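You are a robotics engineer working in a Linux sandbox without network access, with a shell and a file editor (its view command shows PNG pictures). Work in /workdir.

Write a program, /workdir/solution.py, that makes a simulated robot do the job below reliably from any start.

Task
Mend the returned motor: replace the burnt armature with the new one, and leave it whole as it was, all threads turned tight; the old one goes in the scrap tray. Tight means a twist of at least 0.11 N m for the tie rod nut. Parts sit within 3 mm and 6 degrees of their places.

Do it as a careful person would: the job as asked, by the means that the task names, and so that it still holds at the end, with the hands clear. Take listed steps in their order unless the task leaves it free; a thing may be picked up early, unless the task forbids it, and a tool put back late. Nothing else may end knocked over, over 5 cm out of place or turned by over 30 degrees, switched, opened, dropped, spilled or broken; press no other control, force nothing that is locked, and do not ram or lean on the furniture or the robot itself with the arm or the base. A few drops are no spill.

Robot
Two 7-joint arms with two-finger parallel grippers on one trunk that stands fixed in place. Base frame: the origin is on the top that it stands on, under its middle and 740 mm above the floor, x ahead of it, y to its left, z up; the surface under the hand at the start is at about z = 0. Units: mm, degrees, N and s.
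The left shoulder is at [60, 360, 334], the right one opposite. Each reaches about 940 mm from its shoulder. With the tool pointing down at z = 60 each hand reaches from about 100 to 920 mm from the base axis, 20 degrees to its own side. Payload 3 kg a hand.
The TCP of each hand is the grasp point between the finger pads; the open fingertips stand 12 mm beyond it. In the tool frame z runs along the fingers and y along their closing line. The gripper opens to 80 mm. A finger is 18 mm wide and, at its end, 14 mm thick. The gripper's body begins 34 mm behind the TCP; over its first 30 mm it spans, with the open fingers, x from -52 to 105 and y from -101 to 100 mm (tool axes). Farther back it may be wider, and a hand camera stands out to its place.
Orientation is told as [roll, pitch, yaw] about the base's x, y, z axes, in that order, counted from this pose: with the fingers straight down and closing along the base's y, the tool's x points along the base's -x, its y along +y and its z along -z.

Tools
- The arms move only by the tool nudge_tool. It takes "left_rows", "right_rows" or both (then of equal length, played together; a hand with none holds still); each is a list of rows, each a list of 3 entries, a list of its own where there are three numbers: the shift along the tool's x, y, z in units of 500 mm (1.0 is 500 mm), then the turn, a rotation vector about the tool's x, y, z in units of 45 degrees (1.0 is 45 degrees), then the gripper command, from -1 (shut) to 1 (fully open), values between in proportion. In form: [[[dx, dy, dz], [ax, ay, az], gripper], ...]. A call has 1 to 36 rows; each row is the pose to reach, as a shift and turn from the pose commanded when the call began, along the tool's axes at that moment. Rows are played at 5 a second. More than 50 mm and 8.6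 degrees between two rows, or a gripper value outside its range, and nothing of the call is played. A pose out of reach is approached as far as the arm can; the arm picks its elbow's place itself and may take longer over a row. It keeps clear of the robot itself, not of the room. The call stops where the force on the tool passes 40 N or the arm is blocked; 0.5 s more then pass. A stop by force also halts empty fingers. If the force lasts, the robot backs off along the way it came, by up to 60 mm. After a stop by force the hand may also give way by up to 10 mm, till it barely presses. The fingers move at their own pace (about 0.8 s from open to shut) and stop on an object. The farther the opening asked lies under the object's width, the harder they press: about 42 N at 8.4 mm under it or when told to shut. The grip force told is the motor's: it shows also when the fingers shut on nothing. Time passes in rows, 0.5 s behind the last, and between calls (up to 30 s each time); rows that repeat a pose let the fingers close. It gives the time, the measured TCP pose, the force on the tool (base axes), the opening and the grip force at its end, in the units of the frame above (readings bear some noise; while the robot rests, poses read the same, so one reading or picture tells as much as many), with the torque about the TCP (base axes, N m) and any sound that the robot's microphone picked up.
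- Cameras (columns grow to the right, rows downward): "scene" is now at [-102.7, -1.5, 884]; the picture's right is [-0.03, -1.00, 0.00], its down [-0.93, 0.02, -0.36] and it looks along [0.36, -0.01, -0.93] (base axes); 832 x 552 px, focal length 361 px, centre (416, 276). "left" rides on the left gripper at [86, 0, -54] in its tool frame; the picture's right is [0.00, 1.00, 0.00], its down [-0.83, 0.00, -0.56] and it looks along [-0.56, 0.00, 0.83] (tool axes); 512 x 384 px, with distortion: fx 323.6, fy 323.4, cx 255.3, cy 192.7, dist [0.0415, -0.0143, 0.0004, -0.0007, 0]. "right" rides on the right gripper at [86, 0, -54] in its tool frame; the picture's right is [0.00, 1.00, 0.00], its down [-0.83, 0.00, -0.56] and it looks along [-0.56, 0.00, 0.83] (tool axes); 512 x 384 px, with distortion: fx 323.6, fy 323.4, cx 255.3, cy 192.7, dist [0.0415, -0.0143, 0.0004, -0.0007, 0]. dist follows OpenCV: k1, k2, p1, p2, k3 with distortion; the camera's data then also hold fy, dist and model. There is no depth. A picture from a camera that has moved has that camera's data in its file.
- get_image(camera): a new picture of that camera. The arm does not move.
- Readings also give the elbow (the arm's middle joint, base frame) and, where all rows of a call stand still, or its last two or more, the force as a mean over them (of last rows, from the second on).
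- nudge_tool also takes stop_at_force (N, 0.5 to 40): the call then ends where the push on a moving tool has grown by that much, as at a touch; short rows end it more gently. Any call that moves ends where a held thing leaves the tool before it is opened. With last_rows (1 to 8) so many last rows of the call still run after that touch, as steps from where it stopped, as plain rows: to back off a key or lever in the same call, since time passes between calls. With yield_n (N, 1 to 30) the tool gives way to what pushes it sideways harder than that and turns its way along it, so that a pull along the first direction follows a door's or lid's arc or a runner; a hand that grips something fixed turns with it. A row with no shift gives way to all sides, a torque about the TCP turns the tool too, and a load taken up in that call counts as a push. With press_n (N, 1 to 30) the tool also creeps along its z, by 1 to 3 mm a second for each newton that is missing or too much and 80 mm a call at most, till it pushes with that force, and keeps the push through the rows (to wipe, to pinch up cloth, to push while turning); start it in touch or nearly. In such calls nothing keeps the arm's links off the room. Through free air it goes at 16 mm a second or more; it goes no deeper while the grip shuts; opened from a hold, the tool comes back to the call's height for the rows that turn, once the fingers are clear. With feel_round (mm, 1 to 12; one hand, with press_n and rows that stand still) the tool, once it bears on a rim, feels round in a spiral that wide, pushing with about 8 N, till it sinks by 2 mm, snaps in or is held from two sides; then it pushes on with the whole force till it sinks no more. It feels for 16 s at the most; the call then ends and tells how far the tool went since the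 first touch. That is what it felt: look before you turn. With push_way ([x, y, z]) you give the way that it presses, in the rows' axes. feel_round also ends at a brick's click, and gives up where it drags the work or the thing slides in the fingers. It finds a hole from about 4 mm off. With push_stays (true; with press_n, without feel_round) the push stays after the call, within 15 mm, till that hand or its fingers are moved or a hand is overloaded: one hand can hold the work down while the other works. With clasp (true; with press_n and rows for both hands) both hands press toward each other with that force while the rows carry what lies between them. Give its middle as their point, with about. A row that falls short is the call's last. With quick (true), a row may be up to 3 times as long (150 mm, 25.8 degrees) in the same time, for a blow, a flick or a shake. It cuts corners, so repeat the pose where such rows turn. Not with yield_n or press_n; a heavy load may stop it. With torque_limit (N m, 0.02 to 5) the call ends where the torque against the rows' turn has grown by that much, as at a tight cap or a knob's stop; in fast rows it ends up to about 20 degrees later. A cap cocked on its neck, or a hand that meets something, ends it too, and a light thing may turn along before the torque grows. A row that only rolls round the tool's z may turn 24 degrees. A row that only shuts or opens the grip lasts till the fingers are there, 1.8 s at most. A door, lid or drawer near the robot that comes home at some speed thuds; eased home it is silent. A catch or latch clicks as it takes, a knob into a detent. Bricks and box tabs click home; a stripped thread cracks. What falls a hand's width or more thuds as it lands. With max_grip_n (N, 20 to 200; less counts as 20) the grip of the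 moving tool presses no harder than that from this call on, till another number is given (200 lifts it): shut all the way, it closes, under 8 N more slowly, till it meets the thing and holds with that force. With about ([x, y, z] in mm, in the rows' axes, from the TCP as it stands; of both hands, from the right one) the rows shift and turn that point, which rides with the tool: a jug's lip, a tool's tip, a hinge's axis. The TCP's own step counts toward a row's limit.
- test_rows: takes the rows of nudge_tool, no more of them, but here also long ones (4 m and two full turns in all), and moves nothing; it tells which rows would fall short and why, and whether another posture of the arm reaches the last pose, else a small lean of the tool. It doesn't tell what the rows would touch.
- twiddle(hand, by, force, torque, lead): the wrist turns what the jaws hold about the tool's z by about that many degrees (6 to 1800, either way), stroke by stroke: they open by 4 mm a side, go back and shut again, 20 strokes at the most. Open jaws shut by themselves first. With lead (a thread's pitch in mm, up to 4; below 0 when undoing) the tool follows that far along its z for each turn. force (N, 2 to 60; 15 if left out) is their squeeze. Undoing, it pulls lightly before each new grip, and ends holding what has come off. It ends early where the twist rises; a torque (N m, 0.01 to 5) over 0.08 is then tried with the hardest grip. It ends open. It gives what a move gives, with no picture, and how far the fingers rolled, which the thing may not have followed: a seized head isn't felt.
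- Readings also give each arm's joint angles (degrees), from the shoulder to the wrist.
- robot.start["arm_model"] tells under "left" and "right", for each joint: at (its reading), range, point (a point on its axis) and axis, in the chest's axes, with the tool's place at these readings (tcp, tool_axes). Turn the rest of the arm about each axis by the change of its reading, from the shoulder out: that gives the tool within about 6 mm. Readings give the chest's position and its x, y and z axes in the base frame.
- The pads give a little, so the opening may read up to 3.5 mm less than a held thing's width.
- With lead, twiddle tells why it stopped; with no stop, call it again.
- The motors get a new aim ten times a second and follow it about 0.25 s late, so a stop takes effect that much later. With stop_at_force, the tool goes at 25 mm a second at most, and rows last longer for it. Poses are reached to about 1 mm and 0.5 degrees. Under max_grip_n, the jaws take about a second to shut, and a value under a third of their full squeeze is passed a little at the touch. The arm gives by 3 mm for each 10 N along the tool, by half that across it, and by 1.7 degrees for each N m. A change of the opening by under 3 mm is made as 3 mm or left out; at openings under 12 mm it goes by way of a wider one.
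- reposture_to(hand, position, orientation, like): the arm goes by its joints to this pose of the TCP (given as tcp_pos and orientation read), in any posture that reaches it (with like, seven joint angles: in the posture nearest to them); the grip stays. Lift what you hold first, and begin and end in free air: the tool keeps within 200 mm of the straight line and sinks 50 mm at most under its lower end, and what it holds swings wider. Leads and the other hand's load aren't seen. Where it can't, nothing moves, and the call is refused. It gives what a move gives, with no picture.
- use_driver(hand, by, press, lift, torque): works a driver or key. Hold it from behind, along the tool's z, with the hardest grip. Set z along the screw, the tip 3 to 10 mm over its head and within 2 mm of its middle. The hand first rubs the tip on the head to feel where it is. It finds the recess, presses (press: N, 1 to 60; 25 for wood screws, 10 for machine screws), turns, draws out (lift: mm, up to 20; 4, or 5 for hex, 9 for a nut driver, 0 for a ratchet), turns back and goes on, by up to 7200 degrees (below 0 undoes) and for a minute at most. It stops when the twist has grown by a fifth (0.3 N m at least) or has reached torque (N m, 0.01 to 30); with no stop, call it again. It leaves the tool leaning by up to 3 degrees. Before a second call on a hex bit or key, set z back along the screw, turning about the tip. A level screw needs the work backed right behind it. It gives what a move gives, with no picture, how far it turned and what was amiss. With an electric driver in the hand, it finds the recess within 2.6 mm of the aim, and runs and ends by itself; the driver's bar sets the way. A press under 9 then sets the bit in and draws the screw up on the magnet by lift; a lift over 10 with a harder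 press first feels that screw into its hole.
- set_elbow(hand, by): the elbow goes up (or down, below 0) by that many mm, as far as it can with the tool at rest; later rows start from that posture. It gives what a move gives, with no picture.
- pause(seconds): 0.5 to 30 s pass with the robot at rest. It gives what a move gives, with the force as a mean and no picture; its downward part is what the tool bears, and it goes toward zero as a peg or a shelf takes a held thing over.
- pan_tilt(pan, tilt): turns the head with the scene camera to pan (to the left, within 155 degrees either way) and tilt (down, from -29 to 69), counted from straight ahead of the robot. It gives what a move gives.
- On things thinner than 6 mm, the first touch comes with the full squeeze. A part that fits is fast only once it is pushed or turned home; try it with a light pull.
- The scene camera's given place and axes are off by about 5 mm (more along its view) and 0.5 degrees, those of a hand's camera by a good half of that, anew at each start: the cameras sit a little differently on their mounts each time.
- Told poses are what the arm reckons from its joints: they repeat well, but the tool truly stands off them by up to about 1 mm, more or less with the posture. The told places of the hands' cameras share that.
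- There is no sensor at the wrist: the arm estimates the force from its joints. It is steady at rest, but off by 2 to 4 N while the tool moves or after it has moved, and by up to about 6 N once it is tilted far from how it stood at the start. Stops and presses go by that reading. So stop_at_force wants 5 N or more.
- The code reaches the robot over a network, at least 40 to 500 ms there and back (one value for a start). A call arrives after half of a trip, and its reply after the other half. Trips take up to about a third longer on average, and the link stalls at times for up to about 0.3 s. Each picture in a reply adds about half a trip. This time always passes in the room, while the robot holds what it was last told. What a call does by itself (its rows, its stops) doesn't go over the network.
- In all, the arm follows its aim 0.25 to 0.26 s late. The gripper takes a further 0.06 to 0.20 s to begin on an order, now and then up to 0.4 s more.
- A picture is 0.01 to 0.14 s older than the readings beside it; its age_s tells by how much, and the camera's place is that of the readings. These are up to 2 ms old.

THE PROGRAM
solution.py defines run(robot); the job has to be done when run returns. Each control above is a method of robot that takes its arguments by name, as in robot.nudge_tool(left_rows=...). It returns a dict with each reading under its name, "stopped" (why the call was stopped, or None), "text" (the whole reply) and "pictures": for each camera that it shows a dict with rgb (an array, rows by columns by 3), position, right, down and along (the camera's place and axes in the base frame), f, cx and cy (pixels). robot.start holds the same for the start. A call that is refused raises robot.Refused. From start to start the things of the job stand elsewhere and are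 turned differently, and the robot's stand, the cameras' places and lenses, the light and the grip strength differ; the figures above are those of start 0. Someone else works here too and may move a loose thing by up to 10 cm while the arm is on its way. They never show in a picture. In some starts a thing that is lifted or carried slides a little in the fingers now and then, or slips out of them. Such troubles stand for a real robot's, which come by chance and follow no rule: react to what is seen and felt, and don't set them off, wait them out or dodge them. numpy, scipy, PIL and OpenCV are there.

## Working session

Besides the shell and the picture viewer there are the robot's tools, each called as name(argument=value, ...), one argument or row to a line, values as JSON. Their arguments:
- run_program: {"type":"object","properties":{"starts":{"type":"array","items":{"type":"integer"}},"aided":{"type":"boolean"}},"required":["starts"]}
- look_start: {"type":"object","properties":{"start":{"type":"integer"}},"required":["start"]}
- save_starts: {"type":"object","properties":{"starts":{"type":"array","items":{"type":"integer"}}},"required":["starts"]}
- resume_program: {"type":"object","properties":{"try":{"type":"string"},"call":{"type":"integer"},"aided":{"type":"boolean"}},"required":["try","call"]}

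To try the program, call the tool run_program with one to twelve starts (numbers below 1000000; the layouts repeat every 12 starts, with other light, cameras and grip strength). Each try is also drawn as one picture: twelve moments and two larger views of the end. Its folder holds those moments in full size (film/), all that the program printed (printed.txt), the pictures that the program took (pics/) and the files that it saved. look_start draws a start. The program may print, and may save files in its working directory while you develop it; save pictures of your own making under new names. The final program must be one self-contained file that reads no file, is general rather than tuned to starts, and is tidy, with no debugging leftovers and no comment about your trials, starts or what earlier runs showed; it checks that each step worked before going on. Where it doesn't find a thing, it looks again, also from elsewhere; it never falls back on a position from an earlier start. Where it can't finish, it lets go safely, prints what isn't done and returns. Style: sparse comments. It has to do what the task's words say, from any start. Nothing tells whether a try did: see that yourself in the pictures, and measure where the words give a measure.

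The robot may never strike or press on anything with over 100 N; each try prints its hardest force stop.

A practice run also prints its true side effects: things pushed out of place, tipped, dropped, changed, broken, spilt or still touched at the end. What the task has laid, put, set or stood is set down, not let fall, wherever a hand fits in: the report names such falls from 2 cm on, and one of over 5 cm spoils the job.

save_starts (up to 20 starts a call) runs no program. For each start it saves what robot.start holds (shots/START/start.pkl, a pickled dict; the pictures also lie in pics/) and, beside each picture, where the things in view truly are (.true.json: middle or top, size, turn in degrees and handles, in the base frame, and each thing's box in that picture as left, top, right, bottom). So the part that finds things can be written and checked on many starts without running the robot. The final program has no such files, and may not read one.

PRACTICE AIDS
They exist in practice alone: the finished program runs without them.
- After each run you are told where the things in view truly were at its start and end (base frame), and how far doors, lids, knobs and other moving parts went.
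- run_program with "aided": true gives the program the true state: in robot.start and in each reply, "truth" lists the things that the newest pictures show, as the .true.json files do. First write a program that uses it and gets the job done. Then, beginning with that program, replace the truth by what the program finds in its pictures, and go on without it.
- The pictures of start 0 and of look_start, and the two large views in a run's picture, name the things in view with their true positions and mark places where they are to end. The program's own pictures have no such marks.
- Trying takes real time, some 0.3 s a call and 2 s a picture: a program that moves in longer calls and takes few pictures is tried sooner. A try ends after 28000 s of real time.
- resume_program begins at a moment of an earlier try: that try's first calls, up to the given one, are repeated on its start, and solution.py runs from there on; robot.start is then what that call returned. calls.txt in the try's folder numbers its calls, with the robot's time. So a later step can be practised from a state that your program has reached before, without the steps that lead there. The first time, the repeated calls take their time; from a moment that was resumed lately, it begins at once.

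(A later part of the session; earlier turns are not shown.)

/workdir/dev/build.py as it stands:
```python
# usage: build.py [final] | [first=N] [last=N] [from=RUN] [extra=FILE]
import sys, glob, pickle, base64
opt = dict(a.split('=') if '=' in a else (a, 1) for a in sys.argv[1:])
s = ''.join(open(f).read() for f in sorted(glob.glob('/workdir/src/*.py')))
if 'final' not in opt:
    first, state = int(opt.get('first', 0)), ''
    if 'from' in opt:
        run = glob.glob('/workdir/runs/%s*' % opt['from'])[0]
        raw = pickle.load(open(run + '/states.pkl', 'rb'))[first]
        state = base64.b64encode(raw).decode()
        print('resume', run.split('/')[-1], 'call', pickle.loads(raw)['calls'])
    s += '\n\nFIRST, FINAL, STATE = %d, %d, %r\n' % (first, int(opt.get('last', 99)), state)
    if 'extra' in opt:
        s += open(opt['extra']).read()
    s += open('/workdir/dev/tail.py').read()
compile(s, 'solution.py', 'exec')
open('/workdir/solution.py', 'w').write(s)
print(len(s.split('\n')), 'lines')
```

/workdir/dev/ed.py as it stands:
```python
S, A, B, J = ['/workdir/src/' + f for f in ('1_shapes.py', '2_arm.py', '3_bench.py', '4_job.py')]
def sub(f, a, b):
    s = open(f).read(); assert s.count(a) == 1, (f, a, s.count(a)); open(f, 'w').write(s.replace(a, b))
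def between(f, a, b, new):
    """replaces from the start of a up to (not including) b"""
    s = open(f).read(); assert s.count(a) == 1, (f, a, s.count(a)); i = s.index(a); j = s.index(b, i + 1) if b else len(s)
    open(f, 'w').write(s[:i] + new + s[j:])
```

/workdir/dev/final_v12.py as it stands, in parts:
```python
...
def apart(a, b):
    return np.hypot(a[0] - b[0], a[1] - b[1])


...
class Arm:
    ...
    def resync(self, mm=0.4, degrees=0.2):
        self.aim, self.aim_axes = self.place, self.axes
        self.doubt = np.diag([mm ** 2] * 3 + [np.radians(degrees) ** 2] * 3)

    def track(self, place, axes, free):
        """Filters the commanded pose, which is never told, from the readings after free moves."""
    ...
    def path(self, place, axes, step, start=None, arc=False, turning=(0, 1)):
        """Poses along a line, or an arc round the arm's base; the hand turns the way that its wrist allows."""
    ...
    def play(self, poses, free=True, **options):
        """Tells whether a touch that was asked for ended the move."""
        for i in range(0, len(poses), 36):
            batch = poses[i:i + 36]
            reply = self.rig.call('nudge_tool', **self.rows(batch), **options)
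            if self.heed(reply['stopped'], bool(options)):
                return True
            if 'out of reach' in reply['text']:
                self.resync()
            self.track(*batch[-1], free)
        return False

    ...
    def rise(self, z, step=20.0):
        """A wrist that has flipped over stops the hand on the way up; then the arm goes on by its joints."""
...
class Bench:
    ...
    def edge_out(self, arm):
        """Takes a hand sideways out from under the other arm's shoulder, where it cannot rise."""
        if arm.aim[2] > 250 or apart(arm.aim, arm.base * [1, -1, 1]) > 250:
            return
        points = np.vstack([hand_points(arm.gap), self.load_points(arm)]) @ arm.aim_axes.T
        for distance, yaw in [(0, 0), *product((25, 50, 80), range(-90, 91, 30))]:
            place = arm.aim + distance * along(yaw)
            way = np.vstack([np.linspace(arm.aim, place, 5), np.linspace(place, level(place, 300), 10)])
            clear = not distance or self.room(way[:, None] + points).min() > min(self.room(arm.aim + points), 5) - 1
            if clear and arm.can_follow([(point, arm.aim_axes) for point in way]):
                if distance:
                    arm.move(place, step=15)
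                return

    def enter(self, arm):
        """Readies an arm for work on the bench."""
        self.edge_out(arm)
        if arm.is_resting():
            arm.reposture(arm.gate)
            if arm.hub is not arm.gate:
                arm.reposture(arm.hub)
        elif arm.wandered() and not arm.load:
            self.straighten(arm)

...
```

View /workdir/runs/071_start223/film.png

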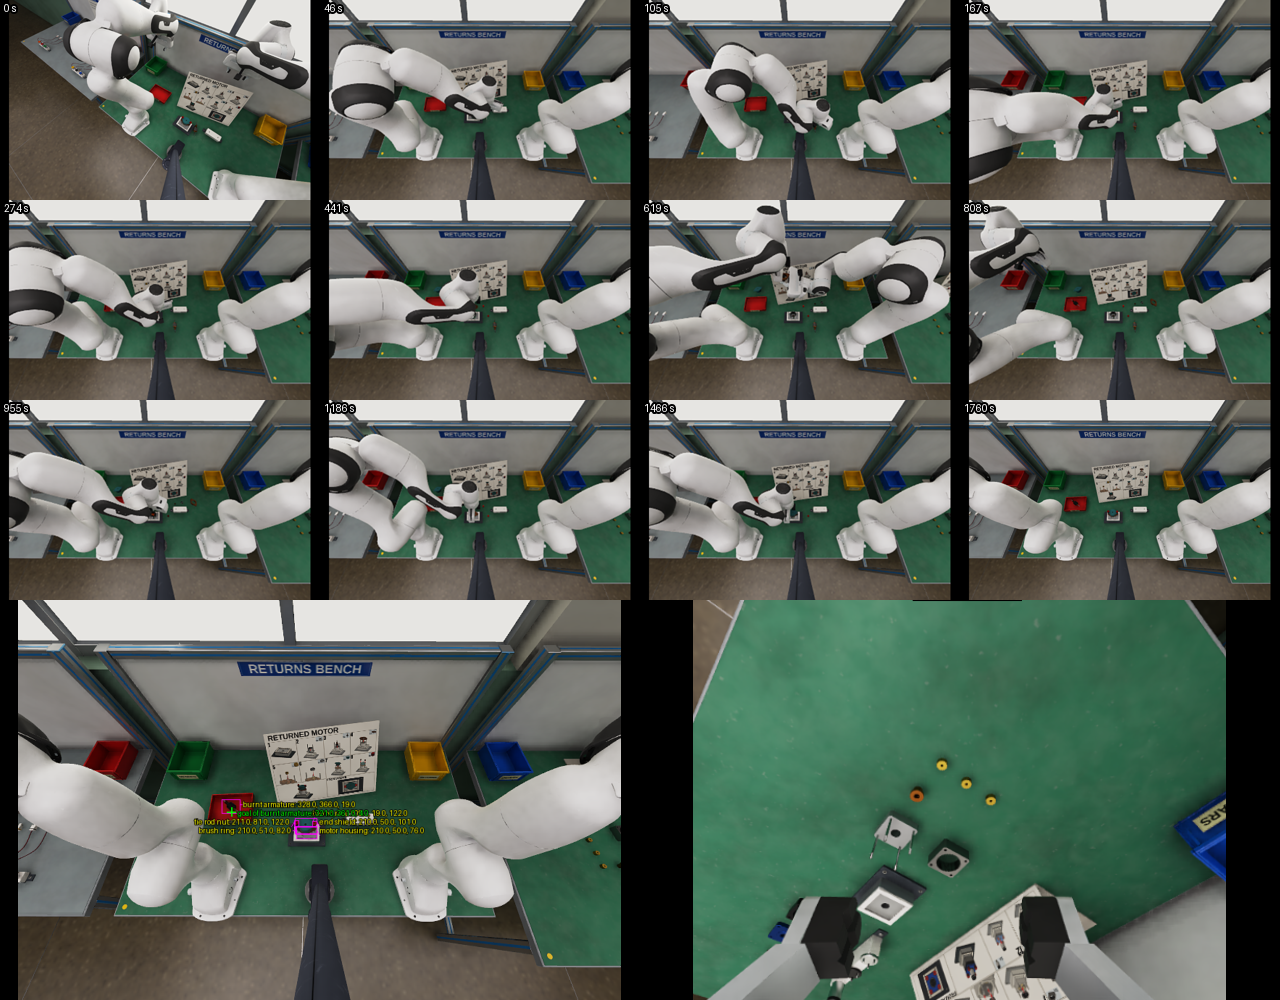

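```bash
cd /workdir && grep -l "out of reach" runs/06*/log.txt runs/07*/log.txt 2>/dev/null | wc -l; ls runs/06*/log.txt runs/07*/log.txt | wc -l; for f in runs/06*/log.txt runs/07*/log.txt; do grep -H -A1 "out of reach" $f | grep -v "^--" | cut -c1-260; done | head -40; echo; grep -H "was blocked" runs/0[5-7]*/log.txt | grep STOP | cut -c1-200 | head
```

```text
3
28
runs/061_start184/log.txt:        odd #893 {'left hand out of reach, approached as far as the arm can': 'row 3 (row 3: the arm would meet the other arm; short by 17.0 mm and 0.0 degrees)'}
runs/061_start184/log.txt-     !! spot_for(first nut ((L Grasp([ 0.  0. 15.] [ 14.5  30.5 240.    0.    0.    0. ])) (L Grasp([ 0.  0. 15.] [14.5 30.5  0.   0.   0.   0. ])))) the left hand fell short of its aim 
runs/069_start204/log.txt:       odd #108 {'left hand out of reach, approached as far as the arm can': 'row 3 (row 3: joint 4 at its end (1 is at the shoulder); short by 24.0 mm and 0.0 degrees)'}
runs/069_start204/log.txt-    edge_out(L) -> None 
runs/070_start205/log.txt:      odd #331 {'left hand out of reach, approached as far as the arm can': 'row 3 (row 3: joint 4 at its end (1 is at the shoulder); short by 8.0 mm and 0.0 degrees)'}
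runs/070_start205/log.txt-   !! free_hands() the left hand fell short of its aim 

runs/053_start180/log.txt:        STOP #697 nudge_tool stopped in row 19 (left hand): the arm was blocked (forearm on something outside); the commanded pose is now the measured one
runs/069_start204/log.txt:      STOP #379 nudge_tool stopped in row 9 (left hand): the arm was blocked (arm near the other arm); the commanded pose is now the measured one
runs/069_start211/log.txt:           STOP #387 nudge_tool stopped in row 12 (left hand): the arm was blocked (arm near the other arm); the commanded pose is now the measured one
runs/070_start207/log.txt:         STOP #293 nudge_tool stopped in row 2 (left hand): the arm was blocked (arm near the other arm); the commanded pose is now the measured one
runs/070_start207/log.txt:         STOP #618 nudge_tool stopped in row 12 (left hand): the arm was blocked (arm near the other arm); the commanded pose is now the measured one
runs/070_start207/log.txt:          STOP #717 nudge_tool stopped in row 3 (left hand): the arm was blocked (arm near the other arm); the commanded pose is now the measured one
runs/070_start207/log.txt:         STOP #813 nudge_tool stopped in row 13 (left hand): the arm was blocked (arm near the other arm); the commanded pose is now the measured one
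runs/070_start207/log.txt:          STOP #902 nudge_tool stopped in row 19 (left hand): the arm was blocked (arm near the other arm); the commanded pose is now the measured one
runs/070_start207/log.txt:         STOP #1101 nudge_tool stopped in row 12 (left hand): the arm was blocked (arm near the other arm); the commanded pose is now the measured one
runs/070_start207/log.txt:         STOP #1288 nudge_tool stopped in row 13 (left hand): the arm was blocked (arm near the other arm); the commanded pose is now the measured one
```

```bash
cd /workdir && python - <<'EOF'
import sys
sys.path.insert(0,'dev')
from ed import *
sub(A, """            if 'out of reach' in reply['text']:
                self.resync()
            self.track(*batch[-1], free)
""", """            short = 'out of reach' in reply['text']
            if short:
                self.resync()
            self.track(*batch[-1], free or short and np.linalg.norm(self.place - batch[-1][0]) > 8)
""")
sub(B, """        \"\"\"Takes a hand sideways out from under the other arm's shoulder, where it cannot rise.\"\"\"
        if arm.aim[2] > 250 or apart(arm.aim, arm.base * [1, -1, 1]) > 250:
            return
""", """        \"\"\"Takes a hand sideways out of a place where it cannot rise, such as under the other arm's shoulder.\"\"\"
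        if arm.aim[2] > 250:
            return
""")
sub(B, """        \"\"\"Readies an arm for work on the bench.\"\"\"
        self.edge_out(arm)
""", """        \"\"\"Readies an arm for work on the bench.\"\"\"
        if apart(arm.aim, arm.base * [1, -1, 1]) < 250:
            self.edge_out(arm)
""")
EOF
python dev/build.py
```

```text
1917 lines
```

run_program(
  starts=[217,228,229,230,231,232,233,234,235,236,237,239],
  aided=true,
)

```text
start 217: the program ran to its end; ended at 1669 s after 743 calls; force stops 0; side effects: none; picture: runs/073_start217/film.png
truly, at the start (base frame, mm): motor housing middle [210.0, -150.0, 76.0], turned -90.0 degrees; new armature middle [317.0, -256.0, 15.0], turned 134.0 degrees; brush ring middle [210.0, -150.0, 82.0], turned -90.0 degrees; end shield middle [210.0, -150.0, 101.0], turned -90.0 degrees; tie rod nut middle [210.0, -119.0, 122.0], turned -90.0 degrees; tie rod nut middle [210.0, -181.0, 122.0], turned -90.0 degrees; scrap tray top [251.0, 192.0, 4.0], turned -104.0 degrees; returned motor leaflet middle [504.0, -189.0, 133.0], turned -86.0 degrees; parts bin middle [545.0, -670.0, 35.0], turned -90.0 degrees
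truly, at the end (base frame, mm): motor housing middle [210.0, -150.0, 76.0], turned -90.0 degrees; new armature middle [210.0, -149.0, 64.0], turned -170.0 degrees; brush ring middle [210.0, -149.0, 82.0], turned -91.0 degrees; end shield middle [210.0, -149.0, 101.0], turned -91.0 degrees; tie rod nut middle [210.0, -119.0, 122.0], turned -90.0 degrees; tie rod nut middle [210.0, -181.0, 122.0], turned -104.0 degrees; burnt armature middle [249.0, 194.0, 19.0], turned -16.0 degrees; scrap tray top [251.0, 192.0, 4.0], turned -104.0 degrees
The motor is mended and the burnt armature is in the scrap tray.

start 228: the program ran to its end; ended at 2003 s after 911 calls; force stops 0; side effects: none; picture: runs/073_start228/film.png
truly, at the start (base frame, mm): motor housing middle [210.0, 0.0, 76.0], turned -90.0 degrees; new armature middle [131.0, -195.0, 15.0], turned -110.0 degrees; brush ring middle [210.0, 0.0, 82.0], turned -90.0 degrees; end shield middle [210.0, 0.0, 101.0], turned -90.0 degrees; tie rod nut middle [210.0, 31.0, 122.0], turned -90.0 degrees; tie rod nut middle [210.0, -31.0, 122.0], turned -90.0 degrees; scrap tray top [304.0, 300.0, 4.0], turned -63.0 degrees; returned motor leaflet middle [400.0, -90.0, 133.0], turned -89.0 degrees; parts bin middle [545.0, 520.0, 35.0], turned -90.0 degrees; scrap tray middle [304.0, 300.0, 15.0], turned -63.0 degrees
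truly, at the end (base frame, mm): motor housing middle [210.0, 0.0, 76.0], turned -91.0 degrees; new armature middle [209.0, 0.0, 64.0], turned -141.0 degrees; brush ring middle [210.0, 1.0, 82.0], turned -91.0 degrees; end shield middle [210.0, 0.0, 101.0], turned -91.0 degrees; tie rod nut middle [211.0, 31.0, 122.0], turned -71.0 degrees; tie rod nut middle [209.0, -31.0, 122.0], turned -125.0 degrees; burnt armature middle [304.0, 300.0, 19.0], turned -21.0 degrees; scrap tray top [304.0, 300.0, 4.0], turned -63.0 degrees
Trouble in "scrap the old armature": the right hand finds no way to its aim
The motor is mended and the burnt armature is in the scrap tray.

start 229: the program ran to its end; ended at 1776 s after 763 calls; force stops 0; side effects: none; picture: runs/073_start229/film.png
truly, at the start (base frame, mm): motor housing middle [210.0, -150.0, 76.0], turned -90.0 degrees; new armature middle [317.0, -256.0, 15.0], turned 134.0 degrees; brush ring middle [210.0, -150.0, 82.0], turned -90.0 degrees; end shield middle [210.0, -150.0, 101.0], turned -90.0 degrees; tie rod nut middle [210.0, -119.0, 122.0], turned -90.0 degrees; tie rod nut middle [210.0, -181.0, 122.0], turned -90.0 degrees; scrap tray top [251.0, 192.0, 4.0], turned -104.0 degrees; returned motor leaflet middle [504.0, -189.0, 133.0], turned -86.0 degrees; parts bin middle [545.0, -670.0, 35.0], turned -90.0 degrees
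truly, at the end (base frame, mm): motor housing middle [210.0, -150.0, 76.0], turned -89.0 degrees; new armature middle [210.0, -149.0, 64.0], turned -165.0 degrees; brush ring middle [210.0, -149.0, 82.0], turned -89.0 degrees; end shield middle [210.0, -149.0, 101.0], turned -89.0 degrees; tie rod nut middle [209.0, -119.0, 122.0], turned -93.0 degrees; tie rod nut middle [211.0, -181.0, 122.0], turned -53.0 degrees; burnt armature middle [248.0, 199.0, 19.0], turned 166.0 degrees; scrap tray top [251.0, 192.0, 4.0], turned -104.0 degrees
The motor is mended and the burnt armature is in the scrap tray.

start 230: the program ran to its end; ended at 1776 s after 765 calls; force stops 0; side effects: none; picture: runs/073_start230/film.png
truly, at the start (base frame, mm): motor housing middle [210.0, -150.0, 76.0], turned -90.0 degrees; new armature middle [332.0, -263.0, 15.0], turned 130.0 degrees; brush ring middle [210.0, -150.0, 82.0], turned -90.0 degrees; end shield middle [210.0, -150.0, 101.0], turned -90.0 degrees; tie rod nut middle [210.0, -119.0, 122.0], turned -90.0 degrees; tie rod nut middle [210.0, -181.0, 122.0], turned -90.0 degrees; scrap tray top [204.0, 197.0, 4.0], turned -124.0 degrees; returned motor leaflet middle [501.0, -91.0, 133.0], turned -91.0 degrees; parts bin middle [545.0, -670.0, 35.0], turned -90.0 degrees
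truly, at the end (base frame, mm): motor housing middle [210.0, -150.0, 76.0], turned -90.0 degrees; new armature middle [209.0, -151.0, 64.0], turned 168.0 degrees; brush ring middle [209.0, -151.0, 82.0], turned -90.0 degrees; end shield middle [209.0, -151.0, 101.0], turned -90.0 degrees; tie rod nut middle [209.0, -119.0, 122.0], turned -120.0 degrees; tie rod nut middle [210.0, -181.0, 122.0], turned -94.0 degrees; burnt armature middle [204.0, 196.0, 19.0], turned -33.0 degrees; scrap tray top [204.0, 197.0, 4.0], turned -124.0 degrees
Trouble in "fit the bearing": the bearing seems to have moved
The motor is mended and the burnt armature is in the scrap tray.

start 231: the program ran to its end; ended at 1766 s after 790 calls; force stops 0; side effects: none; picture: runs/073_start231/film.png
truly, at the start (base frame, mm): motor housing middle [210.0, -150.0, 76.0], turned -90.0 degrees; new armature middle [324.0, -341.0, 15.0], turned -110.0 degrees; brush ring middle [210.0, -150.0, 82.0], turned -90.0 degrees; end shield middle [210.0, -150.0, 101.0], turned -90.0 degrees; tie rod nut middle [210.0, -119.0, 122.0], turned -90.0 degrees; tie rod nut middle [210.0, -181.0, 122.0], turned -90.0 degrees; scrap tray top [216.0, 120.0, 4.0], turned -80.0 degrees; returned motor leaflet middle [493.0, -195.0, 133.0], turned -88.0 degrees; parts bin middle [545.0, -670.0, 35.0], turned -90.0 degrees
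truly, at the end (base frame, mm): motor housing middle [210.0, -150.0, 76.0], turned -91.0 degrees; new armature middle [210.0, -151.0, 64.0], turned -140.0 degrees; brush ring middle [210.0, -151.0, 82.0], turned -91.0 degrees; end shield middle [210.0, -151.0, 101.0], turned -92.0 degrees; tie rod nut middle [211.0, -119.0, 122.0], turned -124.0 degrees; tie rod nut middle [209.0, -181.0, 122.0], turned -103.0 degrees; burnt armature middle [227.0, 123.0, 19.0], turned 11.0 degrees; scrap tray top [216.0, 120.0, 4.0], turned -80.0 degrees
Trouble in "take off the ring": the ring sticks on the shaft
The motor is mended and the burnt armature is in the scrap tray.

start 232: the program ran to its end; ended at 1696 s after 742 calls; force stops 0; side effects: none; picture: runs/073_start232/film.png
truly, at the start (base frame, mm): motor housing middle [210.0, -150.0, 76.0], turned -90.0 degrees; new armature middle [95.0, -142.0, 15.0], turned -74.0 degrees; brush ring middle [210.0, -150.0, 82.0], turned -90.0 degrees; end shield middle [210.0, -150.0, 101.0], turned -90.0 degrees; tie rod nut middle [210.0, -119.0, 122.0], turned -90.0 degrees; tie rod nut middle [210.0, -181.0, 122.0], turned -90.0 degrees; scrap tray top [246.0, 179.0, 4.0], turned -76.0 degrees; parts bin middle [545.0, -670.0, 35.0], turned -90.0 degrees; returned motor leaflet middle [461.0, -218.0, 133.0], turned -74.0 degrees
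truly, at the end (base frame, mm): motor housing middle [210.0, -150.0, 76.0], turned -89.0 degrees; new armature middle [210.0, -151.0, 64.0], turned -166.0 degrees; brush ring middle [210.0, -151.0, 82.0], turned -89.0 degrees; end shield middle [210.0, -151.0, 101.0], turned -89.0 degrees; tie rod nut middle [210.0, -119.0, 122.0], turned -58.0 degrees; tie rod nut middle [211.0, -181.0, 122.0], turned -78.0 degrees; burnt armature middle [242.0, 181.0, 19.0], turned -160.0 degrees; scrap tray top [246.0, 179.0, 4.0], turned -76.0 degrees
The motor is mended and the burnt armature is in the scrap tray.

start 233: the program ran to its end; ended at 1677 s after 774 calls; force stops 0; side effects: none; picture: runs/073_start233/film.png
truly, at the start (base frame, mm): motor housing middle [210.0, -150.0, 76.0], turned -90.0 degrees; new armature middle [340.0, -311.0, 15.0], turned 48.0 degrees; brush ring middle [210.0, -150.0, 82.0], turned -90.0 degrees; end shield middle [210.0, -150.0, 101.0], turned -90.0 degrees; tie rod nut middle [210.0, -119.0, 122.0], turned -90.0 degrees; tie rod nut middle [210.0, -181.0, 122.0], turned -90.0 degrees; scrap tray top [158.0, 88.0, 4.0], turned -89.0 degrees; returned motor leaflet middle [510.0, -77.0, 133.0], turned -93.0 degrees; parts bin middle [545.0, -670.0, 35.0], turned -90.0 degrees
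truly, at the end (base frame, mm): motor housing middle [210.0, -150.0, 76.0], turned -89.0 degrees; new armature middle [209.0, -150.0, 64.0], turned -167.0 degrees; brush ring middle [210.0, -150.0, 82.0], turned -89.0 degrees; end shield middle [209.0, -150.0, 101.0], turned -89.0 degrees; tie rod nut middle [209.0, -119.0, 122.0], turned -66.0 degrees; tie rod nut middle [210.0, -181.0, 122.0], turned -40.0 degrees; burnt armature middle [156.0, 91.0, 19.0], turned -166.0 degrees; scrap tray top [158.0, 88.0, 4.0], turned -89.0 degrees
Trouble in "lay the new armature ready": the armature seems to have moved
The motor is mended and the burnt armature is in the scrap tray.

start 234: the program ran to its end; ended at 1963 s after 820 calls; force stops 0; side effects: none; picture: runs/073_start234/film.png
truly, at the start (base frame, mm): motor housing middle [210.0, -150.0, 76.0], turned -90.0 degrees; new armature middle [275.0, -271.0, 15.0], turned 137.0 degrees; brush ring middle [210.0, -150.0, 82.0], turned -90.0 degrees; end shield middle [210.0, -150.0, 101.0], turned -90.0 degrees; tie rod nut middle [210.0, -119.0, 122.0], turned -90.0 degrees; tie rod nut middle [210.0, -181.0, 122.0], turned -90.0 degrees; scrap tray top [181.0, 173.0, 4.0], turned -105.0 degrees; returned motor leaflet middle [491.0, -31.0, 133.0], turned -86.0 degrees; parts bin middle [545.0, -670.0, 35.0], turned -90.0 degrees
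truly, at the end (base frame, mm): motor housing middle [210.0, -150.0, 76.0], turned -90.0 degrees; new armature middle [210.0, -149.0, 64.0], turned -166.0 degrees; brush ring middle [210.0, -149.0, 82.0], turned -91.0 degrees; end shield middle [209.0, -149.0, 101.0], turned -91.0 degrees; tie rod nut middle [210.0, -119.0, 122.0], turned -111.0 degrees; tie rod nut middle [210.0, -181.0, 122.0], turned -97.0 degrees; burnt armature middle [176.0, 156.0, 19.0], turned 164.0 degrees; scrap tray top [181.0, 173.0, 4.0], turned -105.0 degrees
Trouble in "fit the first nut": the first nut seems to have moved
The motor is mended and the burnt armature is in the scrap tray.

start 235: the program ran to its end; ended at 2673 s after 1386 calls; force stops 0; side effects: none; picture: runs/073_start235/film.png
truly, at the start (base frame, mm): motor housing middle [210.0, 50.0, 76.0], turned -90.0 degrees; new armature middle [236.0, -38.0, 15.0], turned -162.0 degrees; brush ring middle [210.0, 50.0, 82.0], turned -90.0 degrees; end shield middle [210.0, 50.0, 101.0], turned -90.0 degrees; tie rod nut middle [210.0, 81.0, 122.0], turned -90.0 degrees; tie rod nut middle [210.0, 19.0, 122.0], turned -90.0 degrees; scrap tray top [321.0, 361.0, 4.0], turned -87.0 degrees; returned motor leaflet middle [457.0, -4.0, 133.0], turned -78.0 degrees; parts bin middle [545.0, 570.0, 35.0], turned -90.0 degrees; scrap tray middle [321.0, 361.0, 15.0], turned -87.0 degrees
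truly, at the end (base frame, mm): motor housing middle [210.0, 50.0, 76.0], turned -89.0 degrees; new armature middle [260.0, -1190.0, 15.0], turned -178.0 degrees; brush ring middle [351.0, -282.0, 6.0], turned -178.0 degrees; rear bearing middle [340.0, -185.0, 4.0], turned 0.0 degrees; end shield middle [460.0, 367.0, 14.0], turned 61.0 degrees; burnt armature middle [321.0, 363.0, 19.0], turned 142.0 degrees; scrap tray top [321.0, 361.0, 4.0], turned -87.0 degrees
Trouble in "lay the new armature ready": the armature slipped out of the left hand
Trouble in "fit the armature": the armature slipped out of the right hand
Trouble in "fit the armature": the armature is not on the motor
Trouble in "fit the armature": the armature is not on the motor
Trouble in "fit the armature": the armature is not on the motor
Trouble in "fit the armature": the armature is not on the motor
Trouble in "fit the armature": the armature is not on the motor
Trouble in "fit the armature": the armature is not on the motor
Trouble in "fit the armature": the armature is not on the motor
Trouble in "fit the armature": the armature is not on the motor
Trouble in "fit the armature": the armature is not on the motor
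Not done: fit the armature, fit the ring, fit the spacer, fit the bearing, fit the shield, fit the first nut, fit the second nut, tighten the nuts, check the motor

start 236: the program ran to its end; ended at 1913 s after 907 calls; force stops 0; side effects: none; picture: runs/073_start236/film.png
truly, at the start (base frame, mm): motor housing middle [210.0, -150.0, 76.0], turned -90.0 degrees; new armature middle [276.0, -41.0, 15.0], turned -62.0 degrees; brush ring middle [210.0, -150.0, 82.0], turned -90.0 degrees; end shield middle [210.0, -150.0, 101.0], turned -90.0 degrees; tie rod nut middle [210.0, -119.0, 122.0], turned -90.0 degrees; tie rod nut middle [210.0, -181.0, 122.0], turned -90.0 degrees; scrap tray top [254.0, 181.0, 4.0], turned -68.0 degrees; parts bin middle [545.0, -670.0, 35.0], turned -90.0 degrees; returned motor leaflet middle [471.0, -270.0, 133.0], turned -78.0 degrees; scrap tray middle [254.0, 181.0, 15.0], turned -68.0 degrees
truly, at the end (base frame, mm): motor housing middle [211.0, -150.0, 76.0], turned -90.0 degrees; new armature middle [210.0, -150.0, 64.0], turned 167.0 degrees; brush ring middle [210.0, -150.0, 82.0], turned -90.0 degrees; brass spacer middle [211.0, -150.0, 98.0], turned -95.0 degrees; rear bearing middle [211.0, -150.0, 105.0], turned 101.0 degrees; end shield middle [178.0, 156.0, 26.0], turned -49.0 degrees; tie rod nut middle [304.0, -235.0, 7.0], turned -80.0 degrees; tie rod nut middle [184.0, 78.0, 7.0], turned -158.0 degrees; burnt armature middle [252.0, 182.0, 19.0], turned -157.0 degrees; scrap tray top [254.0, 181.0, 4.0], turned -68.0 degrees
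Trouble in "fit the shield": the shield slipped out of the left hand
Trouble in "fit the shield": the shield is not on the motor
Trouble in "fit the shield": the left hand has no room at the shield
Trouble in "fit the shield": the left hand has no room at the shield
Trouble in "fit the shield": the left hand has no room at the shield
Trouble in "fit the shield": the left hand has no room at the shield
Trouble in "fit the shield": the left hand has no room at the shield
Trouble in "fit the shield": the left hand has no room at the shield
Trouble in "fit the shield": the left hand has no room at the shield
Trouble in "fit the shield": the left hand has no room at the shield
Not done: fit the shield, fit the first nut, fit the second nut, tighten the nuts, check the motor

start 237: the program ran to its end; ended at 1872 s after 818 calls; force stops 0; side effects: none; picture: runs/073_start237/film.png
truly, at the start (base frame, mm): motor housing middle [210.0, -150.0, 76.0], turned -90.0 degrees; new armature middle [244.0, -267.0, 15.0], turned -96.0 degrees; brush ring middle [210.0, -150.0, 82.0], turned -90.0 degrees; end shield middle [210.0, -150.0, 101.0], turned -90.0 degrees; tie rod nut middle [210.0, -119.0, 122.0], turned -90.0 degrees; tie rod nut middle [210.0, -181.0, 122.0], turned -90.0 degrees; scrap tray top [177.0, 139.0, 4.0], turned -106.0 degrees; returned motor leaflet middle [472.0, -79.0, 133.0], turned -81.0 degrees; parts bin middle [545.0, -670.0, 35.0], turned -90.0 degrees
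truly, at the end (base frame, mm): motor housing middle [210.0, -150.0, 76.0], turned -91.0 degrees; new armature middle [210.0, -149.0, 64.0], turned 164.0 degrees; brush ring middle [211.0, -149.0, 82.0], turned -91.0 degrees; end shield middle [211.0, -150.0, 101.0], turned -91.0 degrees; tie rod nut middle [211.0, -119.0, 122.0], turned -79.0 degrees; tie rod nut middle [209.0, -181.0, 122.0], turned 124.0 degrees; burnt armature middle [175.0, 139.0, 19.0], turned -17.0 degrees; scrap tray top [177.0, 139.0, 4.0], turned -106.0 degrees
Trouble in "fit the second nut": the second nut seems to have moved
The motor is mended and the burnt armature is in the scrap tray.

start 239: the program ran to its end; ended at 1478 s after 718 calls; force stops 0; side effects: none; picture: runs/073_start239/film.png
truly, at the start (base frame, mm): motor housing middle [210.0, -50.0, 76.0], turned -90.0 degrees; new armature middle [299.0, -141.0, 15.0], turned 100.0 degrees; brush ring middle [210.0, -50.0, 82.0], turned -90.0 degrees; end shield middle [210.0, -50.0, 101.0], turned -90.0 degrees; tie rod nut middle [210.0, -19.0, 122.0], turned -90.0 degrees; tie rod nut middle [210.0, -81.0, 122.0], turned -90.0 degrees; scrap tray top [135.0, 157.0, 4.0], turned -77.0 degrees; returned motor leaflet middle [522.0, 32.0, 133.0], turned -89.0 degrees; parts bin middle [545.0, -570.0, 35.0], turned -90.0 degrees; parts bin middle [545.0, 470.0, 35.0], turned -90.0 degrees
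truly, at the end (base frame, mm): motor housing middle [210.0, -50.0, 76.0], turned -90.0 degrees; new armature middle [211.0, -50.0, 64.0], turned 19.0 degrees; brush ring middle [210.0, -49.0, 82.0], turned -90.0 degrees; end shield middle [210.0, -50.0, 101.0], turned -91.0 degrees; tie rod nut middle [210.0, -19.0, 122.0], turned -100.0 degrees; tie rod nut middle [210.0, -81.0, 122.0], turned -56.0 degrees; burnt armature middle [141.0, 143.0, 19.0], turned -167.0 degrees; scrap tray top [135.0, 157.0, 4.0], turned -77.0 degrees
The motor is mended and the burnt armature is in the scrap tray.
```

```bash
cd /workdir; cat dev/c.sh; grep -n "SLIP" runs/073_start235/log.txt runs/073_start236/log.txt | cut -c1-200
```

```text
#!/bin/bash
# usage: c.sh RUN FROMREGEX NLINES [width] : compact log from first match
f=$(ls -d /workdir/runs/$1* | head -1)/log.txt
awk -v r="$2" '$0 ~ r {p=1} p' $f | grep -v "odd #\|reaches(\|> measure\|> examine\|> confirm\|\.hold(\|STOP.*as much as\|> spot_for\|free_hands\|> recover\|< find\|< pick\|> pick\|< measure\|> look_over\|> take\|> set_down\|!! \(pick\|fetch\|fit\|find\|examine\|take\)(" | sed 's/ -> None//; s/ e\[[^]]*\]//; s/ T[-0-9.]* / /; s/<bound[^)]*)/)/; s/<function[^>]*>[^>]*>[^>]*>//; s/<generator[^>]*>//; s/  */ /g; s/\[ /[/g; s/\.0\b//g; s/ F\[[^]]*\]//' | head -${3:-50} | cut -c1-${4:-160}
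```

View /workdir/runs/073_start236/film.png

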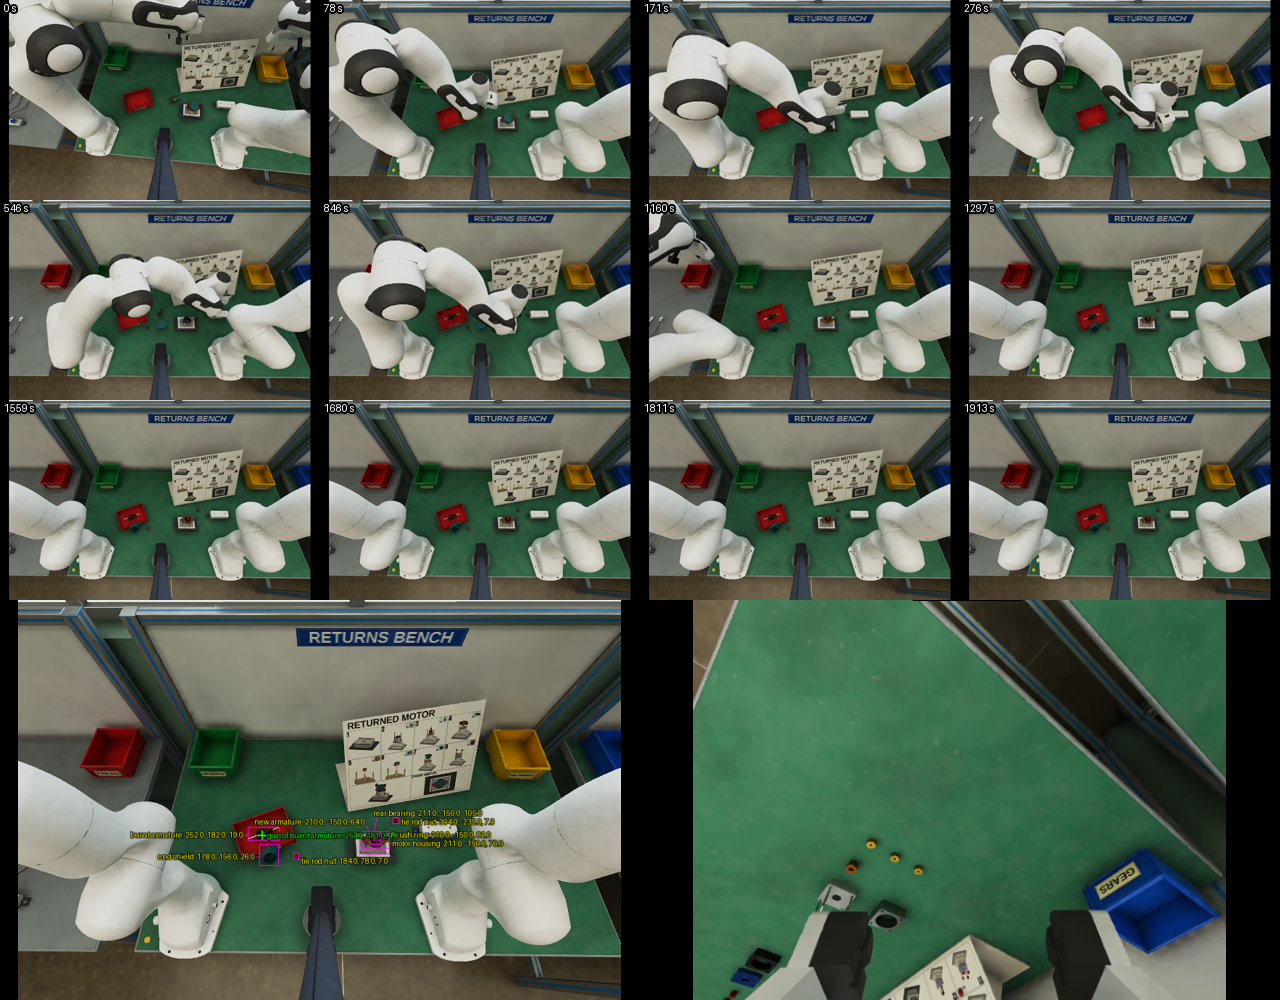

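```bash
cd /workdir && dev/c.sh 073_start236 "shield slipped" 62 190 | grep -v "edge_out\|search(\|locate(" ; echo ------; dev/c.sh 073_start235 "STEP 10" 60 190 | grep -v "edge_out\|search(\|locate(" | head -42
```

```text
 !! lower_onto(shield) the shield slipped out of the left hand 
 > regain(shield [208. -88.3 0. ])
 > view_tray(L)
 L.look() -> | #542 t1127 p[247.3 126.4 245.3] ypr[-100. 24.8 0.1] gap 12/0 j[80 -20 -24 -23]
 truth end shield [178, 156, 26] yaw -49 tilt 127
 < view_tray -> {'shield': 'unclear'}
 > find(shield False)
 > view_of([208. -88.3 0. ])
 L.look() -> | #545 t1130 p[217.7 -144.3 245. ] ypr[-80.1 25.2 -0.1] gap 12/0 j[88 -16 1 -8]
 < view_of -> ( [208. -88.3 0. ] 200) {'shield': 'unclear'}
 > view_of([208. -88.3 0. ] True)
 L.look() -> | #548 t1134 p[216.8 -84.9 252. ] ypr[-160.3 10.1 0.1] gap 12/0 j[85 -12 -15 -76]
 < view_of -> ( [208. -88.3 0. ] 200) {'shield': 'unclear'}
 !! regain(shield [208. -88.3 0. ]) the shield is not in sight 
 ==== STEP 14 fit the shield after call 548 t 1134
 > fit(shield)
 > probe(shield 7)
 > touch([211.44 -150.12 175. ] -90.19 24 109.20 7)
 L.feel([211.44 -150.12 121.3 ] 7 1.50) -> False | #552 t1146 p[211.4 -150.2 121.4] ypr[-90.1 -0.1 0.1] gap 24/0 j[87 -13 7 -22]
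 < touch -> 109.30 {'shield': 'unclear'}
 !! probe(shield 7) the shield is not on the motor 
 > regain(shield [208. -88.3 0. ])
 > find(shield True)
 > view_of([208. -88.3 0. ])
 L.look() -> | #557 t1150 p[218.3 -144.1 245.9] ypr[-80. 25.2 -0.2] gap 24/0 j[90 -18 1 -9]
 < view_of -> ( [208. -88.3 0. ] 200) {'shield': 'unclear'}
 > view_of([208. -88.3 0. ] True)
 L.look() -> | #560 t1154 p[217. -85.1 252. ] ypr[-160. 10. -0.1] gap 24/0 j[87 -14 -15 -76]
 < view_of -> ( [208. -88.3 0. ] 200) {'shield': 'unclear'}
 L.reposture([10. 920. 400.]) | #563 t1164 p[10.3 919.9 399.7] ypr[50. 0.2 0.1] gap 24/0 j[-83 -11 0 -45]
 R.reposture([400. -460. 380.]) | #570 t1172 p[400.2 -460.1 380.2] ypr[28.7 0.1 -0.2] gap 52.2/0 j[-17 0 0 -45]
 R.look() -> | #573 t1179 p[219.8 189.9 137.3] ypr[40. 24.8 0.1] gap 52.2/0 j[33 41 -12 39]
 trace(LYING_SHIELD [184.25 158.93 0. ]) -> Fit(0.26 [187.72 158.47 0. ] 202.3) 
 < look_over -> (Fit(0.53 [183.89 159.4 0. ] 139.7) Fit(0.26 [187.72 158.47 0. ] 202.3)) {'shield': 'unclear'}
 R.look() -> | #576 t1182 p[184.2 159.4 82.7] ypr[31.4 0.1 -0.2] gap 52.2/0 j[40 33 -29 65]
 R.look() -> | #579 t1188 p[183.9 159.5 83.2] ypr[-148.2 0. 0. ] gap 52.2/0 j[14 60 -59 -96]
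 R.look() -> | #580 t1188 p[183.9 159.5 83.2] ypr[-148.2 0. 0. ] gap 52.2/0 j[14 60 -59 -96]
------
 ==== STEP 10 fit the armature after call 318 t 700.2
 > fit(armature)
 R.reposture([10. -920. 400.]) | #321 t712 p[10.7 -920.2 400.3] ypr[-50.1 -0.1 -0.1] gap 46.1/0 j[-87 -7 0 -44]
 L.reposture([400. 460. 380.]) | #324 t716 p[400.4 459.6 379.9] ypr[-28.5 0. 0.2] gap 60.1/0 j[-17 0 0 -45]
 L.reposture([270. -60. 330.]) | #325 t718 p[269.9 -59.9 329.9] ypr[-108.2 0.1 -0.1] gap 60.1/0 j[61 2 0 -45]
 L.look() -> | #328 t722 p[210.4 49.8 177.7] ypr[160.5 0.2 0.2] gap 60.1/0 j[72 -9 -5 -131]
 truth rear bearing [340, -185, 4] yaw 0 tilt 0
 L.look() -> | #331 t727 p[210.8 49.1 178. ] ypr[-19.3 -0.1 0.1] gap 60.1/0 j[43 23 13 35]
 truth brass spacer [219, -139, 4] yaw -179 tilt 0
 > hand_over_new()
 > lay_ready(armature)
 > find(armature)
 L.look() -> | #334 t730 p[170.7 -159.5 114.9] ypr[-40.3 25. -0.1] gap 60.1/0 j[51 23 3 32]
 < examine -> Fit(0.71 [128.5 -123.47 0. ] 178.8) 
 L.reposture([10. 920. 400.]) | #338 t741 p[9.4 920.1 399.7] ypr[50.2 0.1 -0.1] gap 60.1/0 j[-83 -11 0 -45]
 R.reposture([400. -460. 380.]) | #342 t746 p[399.7 -459.3 380.3] ypr[28.7 0.2 -0.1] gap 46.1/0 j[-17 0 0 -45]
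 R.look() -> | #345 t752 p[130.5 -123. 62.1] ypr[-1.1 25. 0. ] gap 46.1/0 j[10 58 54 17]
 R.feel([129.34 -123.49 16.81]) -> False | #346 t757 p[129.9 -123. 17.3] ypr[-1. 24.9 0. ] gap 46.1/0 j[15 48 43 21]
 R.close_on(30 3.50 2.50) | #347 t758 p[130.3 -122.9 17.4] ypr[-1. 24.8 0.1] gap 29.2/33 j[15 48 43 21]
 > present()
 !! R.reposture([400. -460. 380.] -90) the armature slipped out of the right hand | #351 t769 p[399.5 -459.7 382. ] ypr[-90.2 0.1 0.2] gap 0/25 j[-16 0 0 73]
 !! present() the armature slipped out of the right hand 
 !! hand_over_new() the armature slipped out of the right hand 
 > regain(armature [399.5 -459.7 0. ])
 > find(armature False)
 > view_of([399.5 -459.7 0. ])
 R.look() -> | #354 t771 p[427.6 -508.1 244.8] ypr[-60. 25. 0.] gap 0/26 j[-10 -17 12 26]
 truth new armature [260, -1190, 15] yaw -178 tilt 90
 < view_of -> ( [399.5 -459.7 0. ] 200) {'armature': 'unclear'}
 > view_of([399.5 -459.7 0. ] True)
 R.look() -> | #358 t783 p[428. -410.6 245.1] ypr[60. 25.2 -0.2] gap 0/26 j[5 -4 -25 -43]
 < view_of -> ( [399.5 -459.7 0. ] 200) {'armature': 'unclear'}
 !! regain(armature [399.5 -459.7 0. ]) the armature is not in sight 
 ==== STEP 10 fit the armature after call 358 t 783.4
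 > fit(armature)
 > probe(armature 7)
 R.reposture([10. -920. 400.]) | #361 t790 p[9.5 -920.1 399.8] ypr[-50. 0.1 0.2] gap 0/26 j[-85 -9 0 -45]
 > touch([209.96 49.12 160. ] -88.81 0 108.90 7)
 L.reposture([400. 460. 380.]) | #364 t794 p[399.7 459.7 380. ] ypr[-28.7 0.1 0. ] gap 60.1/0 j[-17 0 0 -45]
 L.reposture([270. -60. 330.]) | #365 t797 p[269.5 -60. 330.4] ypr[-108.3 0.1 0. ] gap 60.1/0 j[61 2 0 -45]
 L.feel([209.96 49.12 121. ] 7 1.50) -> False | #369 t806 p[210.5 48.2 120.6] ypr[-88.7 0.1 0.1] gap 0/26 j[57 6 1 -25]
 < touch -> 108.50 {'armature': 'unclear'}
```

```bash
cd /workdir && dev/c.sh 073_start236 "#580 t1188" 60 200 | grep -v "edge_out\|search(" | head -44; awk '/#580 t1188/{p=1} p' runs/073_start236/log.txt | grep -m12 "reaches("; cat dev/off.py | head -30
```

```text
 R.look() -> | #580 t1188 p[183.9 159.5 83.2] ypr[-148.2 0. 0. ] gap 52.2/0 j[14 60 -59 -96]
 locate(UPTURNED_SHIELD Fit(0.53 [183.89 159.4 0. ] 139.7) 14) -> Fit(0.30 [172.23 155.29 0. ] 88.6) 
 locate(SHIELD Fit(0.53 [183.89 159.4 0. ] 139.7) 14) -> Fit(0.35 [177.34 144.7 0. ] 136.1) 
 < examine -> Fit(0.53 [183.89 159.4 0. ] 139.7) {'shield': 'unclear'}
 ==== STEP 14 fit the shield after call 580 t 1188.2
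 > fit(shield)
 R.reposture([400. -460. 380.]) | #588 t1214 p[400.5 -460.1 380.3] ypr[28.7 -0.1 -0.1] gap 52.2/0 j[-17 0 0 -45]
 R.reposture([10. -920. 400.]) | #591 t1218 p[9.9 -920.7 399.7] ypr[-50. -0.1 0. ] gap 52.2/0 j[-85 -9 0 -45]
 L.reposture([400. 460. 380.]) | #594 t1223 p[400. 460.8 380.3] ypr[-28.5 -0.1 -0.2] gap 24/0 j[-15 0 0 -44]
 L.reposture([270. -60. 330.]) | #595 t1226 p[269.9 -60. 330.7] ypr[-108.3 0. 0.3] gap 24/0 j[61 2 0 -45]
 L.look() -> | #598 t1229 p[211. -150.1 178.1] ypr[-28.7 0.2 0. ] gap 24/0 j[63 9 -2 46]
 locate(RODS Fit(0.80 [211.44 -150.12 0. ] -90.2) 8.00) -> Fit(0.85 [210.95 -149.64 0. ] -89.9) 
 L.look() -> | #601 t1235 p[210.9 -149.6 177.7] ypr[151.2 -0.3 0.1] gap 24/0 j[46 27 -7 -129]
 locate(RODS Fit(0.85 [210.95 -149.64 0. ] -89.9) 8.00) -> Fit(0.78 [211.26 -150.32 0. ] -90.1) 
 > fetch(shield)
 > find(shield)
 L.reposture([10. 920. 400.]) | #604 t1244 p[9.7 920.4 399.8] ypr[50. 0. 0.] gap 24/0 j[-87 -7 0 -45]
 R.reposture([400. -460. 380.]) | #607 t1249 p[399.7 -460. 380.6] ypr[28.6 -0.1 -0.1] gap 52.2/0 j[-17 0 0 -45]
 R.look() -> | #610 t1256 p[226.1 195.3 135.2] ypr[39.9 25.1 0.4] gap 52.2/0 j[31 44 -14 40]
 trace(LYING_SHIELD [182.69 159.72 0. ]) -> Fit(0.25 [186.41 162.36 0. ] 204.2) 
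 < look_over -> (Fit(0.52 [182.23 160.25 0. ] 140.9) Fit(0.25 [186.41 162.36 0. ] 204.2)) {'shield': 'unclear'}
 R.look() -> | #613 t1259 p[182.4 160.3 82.8] ypr[31.6 0.2 0.1] gap 52.2/0 j[38 35 -31 66]
 locate(SHIELD Fit(0.52 [182.23 160.25 0. ] 140.9) 14) -> Fit(0.51 [196.22 156.55 0. ] 140.7) 
 R.look() -> | #616 t1265 p[182.5 159.8 83.1] ypr[-148.2 0. -0.1] gap 52.2/0 j[13 61 -61 -95]
 locate(SHIELD Fit(0.51 [196.22 156.55 0. ] 140.7) 14) -> Fit(0.29 [175.98 153.57 0. ] 65.3) 
 R.look() -> | #617 t1265 p[182.5 159.8 83.1] ypr[-148.2 0. -0.1] gap 52.2/0 j[13 61 -61 -95]
 locate(UPTURNED_SHIELD Fit(0.52 [182.23 160.25 0. ] 140.9) 14) -> Fit(0.30 [172.72 155.11 0. ] 88.7) 
 locate(SHIELD Fit(0.52 [182.23 160.25 0. ] 140.9) 14) -> Fit(0.36 [177.73 144.34 0. ] 136) 
 < examine -> Fit(0.52 [182.23 160.25 0. ] 140.9) {'shield': 'unclear'}
 !! best_grasp(R [416] shield) the right hand has no room at the shield 
 R.reposture([400. -460. 380.]) | #625 t1291 p[399.7 -460.5 380.2] ypr[28.5 0. -0.2] gap 52.2/0 j[-17 0 0 -45]
 R.reposture([10. -920. 400.]) | #628 t1296 p[10.8 -919.8 400.3] ypr[-50.1 -0.2 0. ] gap 52.2/0 j[-85 -9 0 -45]
 L.reposture([400. 460. 380.]) | #631 t1300 p[400. 459.7 380. ] ypr[-28.5 0. 0.2] gap 24/0 j[-17 0 0 -45]
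 L.reposture([270. -60. 330.]) | #632 t1303 p[269.9 -60. 330.1] ypr[-108.4 0.1 0.1] gap 24/0 j[61 1 0 -45]
 !! best_grasp(L [416] shield) the left hand has no room at the shield 
 ==== STEP 14 fit the shield after call 632 t 1303.1
 > fit(shield)
 L.look() -> | #635 t1307 p[211.3 -150. 178.3] ypr[151.6 0. -0.1] gap 24/0 j[65 7 -2 -133]
 locate(RODS Fit(0.78 [211.1 -149.98 0. ] -90) 8.00) -> Fit(0.81 [210.86 -150.56 0. ] -90.2) 
 L.look() -> | #638 t1312 p[210.6 -149.3 177.5] ypr[-28.4 0. -0.2] gap 24/0 j[84 -11 3 42]
 locate(RODS Fit(0.81 [210.86 -150.56 0. ] -90.2) 8.00) -> Fit(0.86 [210.9 -149.78 0. ] -90) 
 > fetch(shield)
 > find(shield)
 L.reposture([10. 920. 400.]) | #643 t1330 p[10.9 920. 399.8] ypr[49.9 -0.2 0. ] gap 24/0 j[-88 -6 0 -45]
import json, glob, numpy as np
exec(''.join(open(f).read() for f in sorted(glob.glob('/workdir/src/*.py'))))
np.set_printoptions(suppress=True, precision=1, linewidth=200)
T = json.load(open('/workdir/dev/things.json'))
class FakeArm(Arm):
    def __init__(self, name, side):
        self.name, self.side = name, side
        self.base = np.array([60.0, 360.0 * side, 0.0])
L, R = FakeArm('left', 1), FakeArm('right', -1)
def layout(k):
    b = Bench()
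    b.things.update({n: Fit(1, np.array(p, float), y) for n, (p, y) in T[str(k)].items()})
    b.things['left bin'] = Fit(1, np.array([545., 520, 0]), 0); b.things['right bin'] = Fit(1, np.array([545., -520, 0]), 0)
    return b
```

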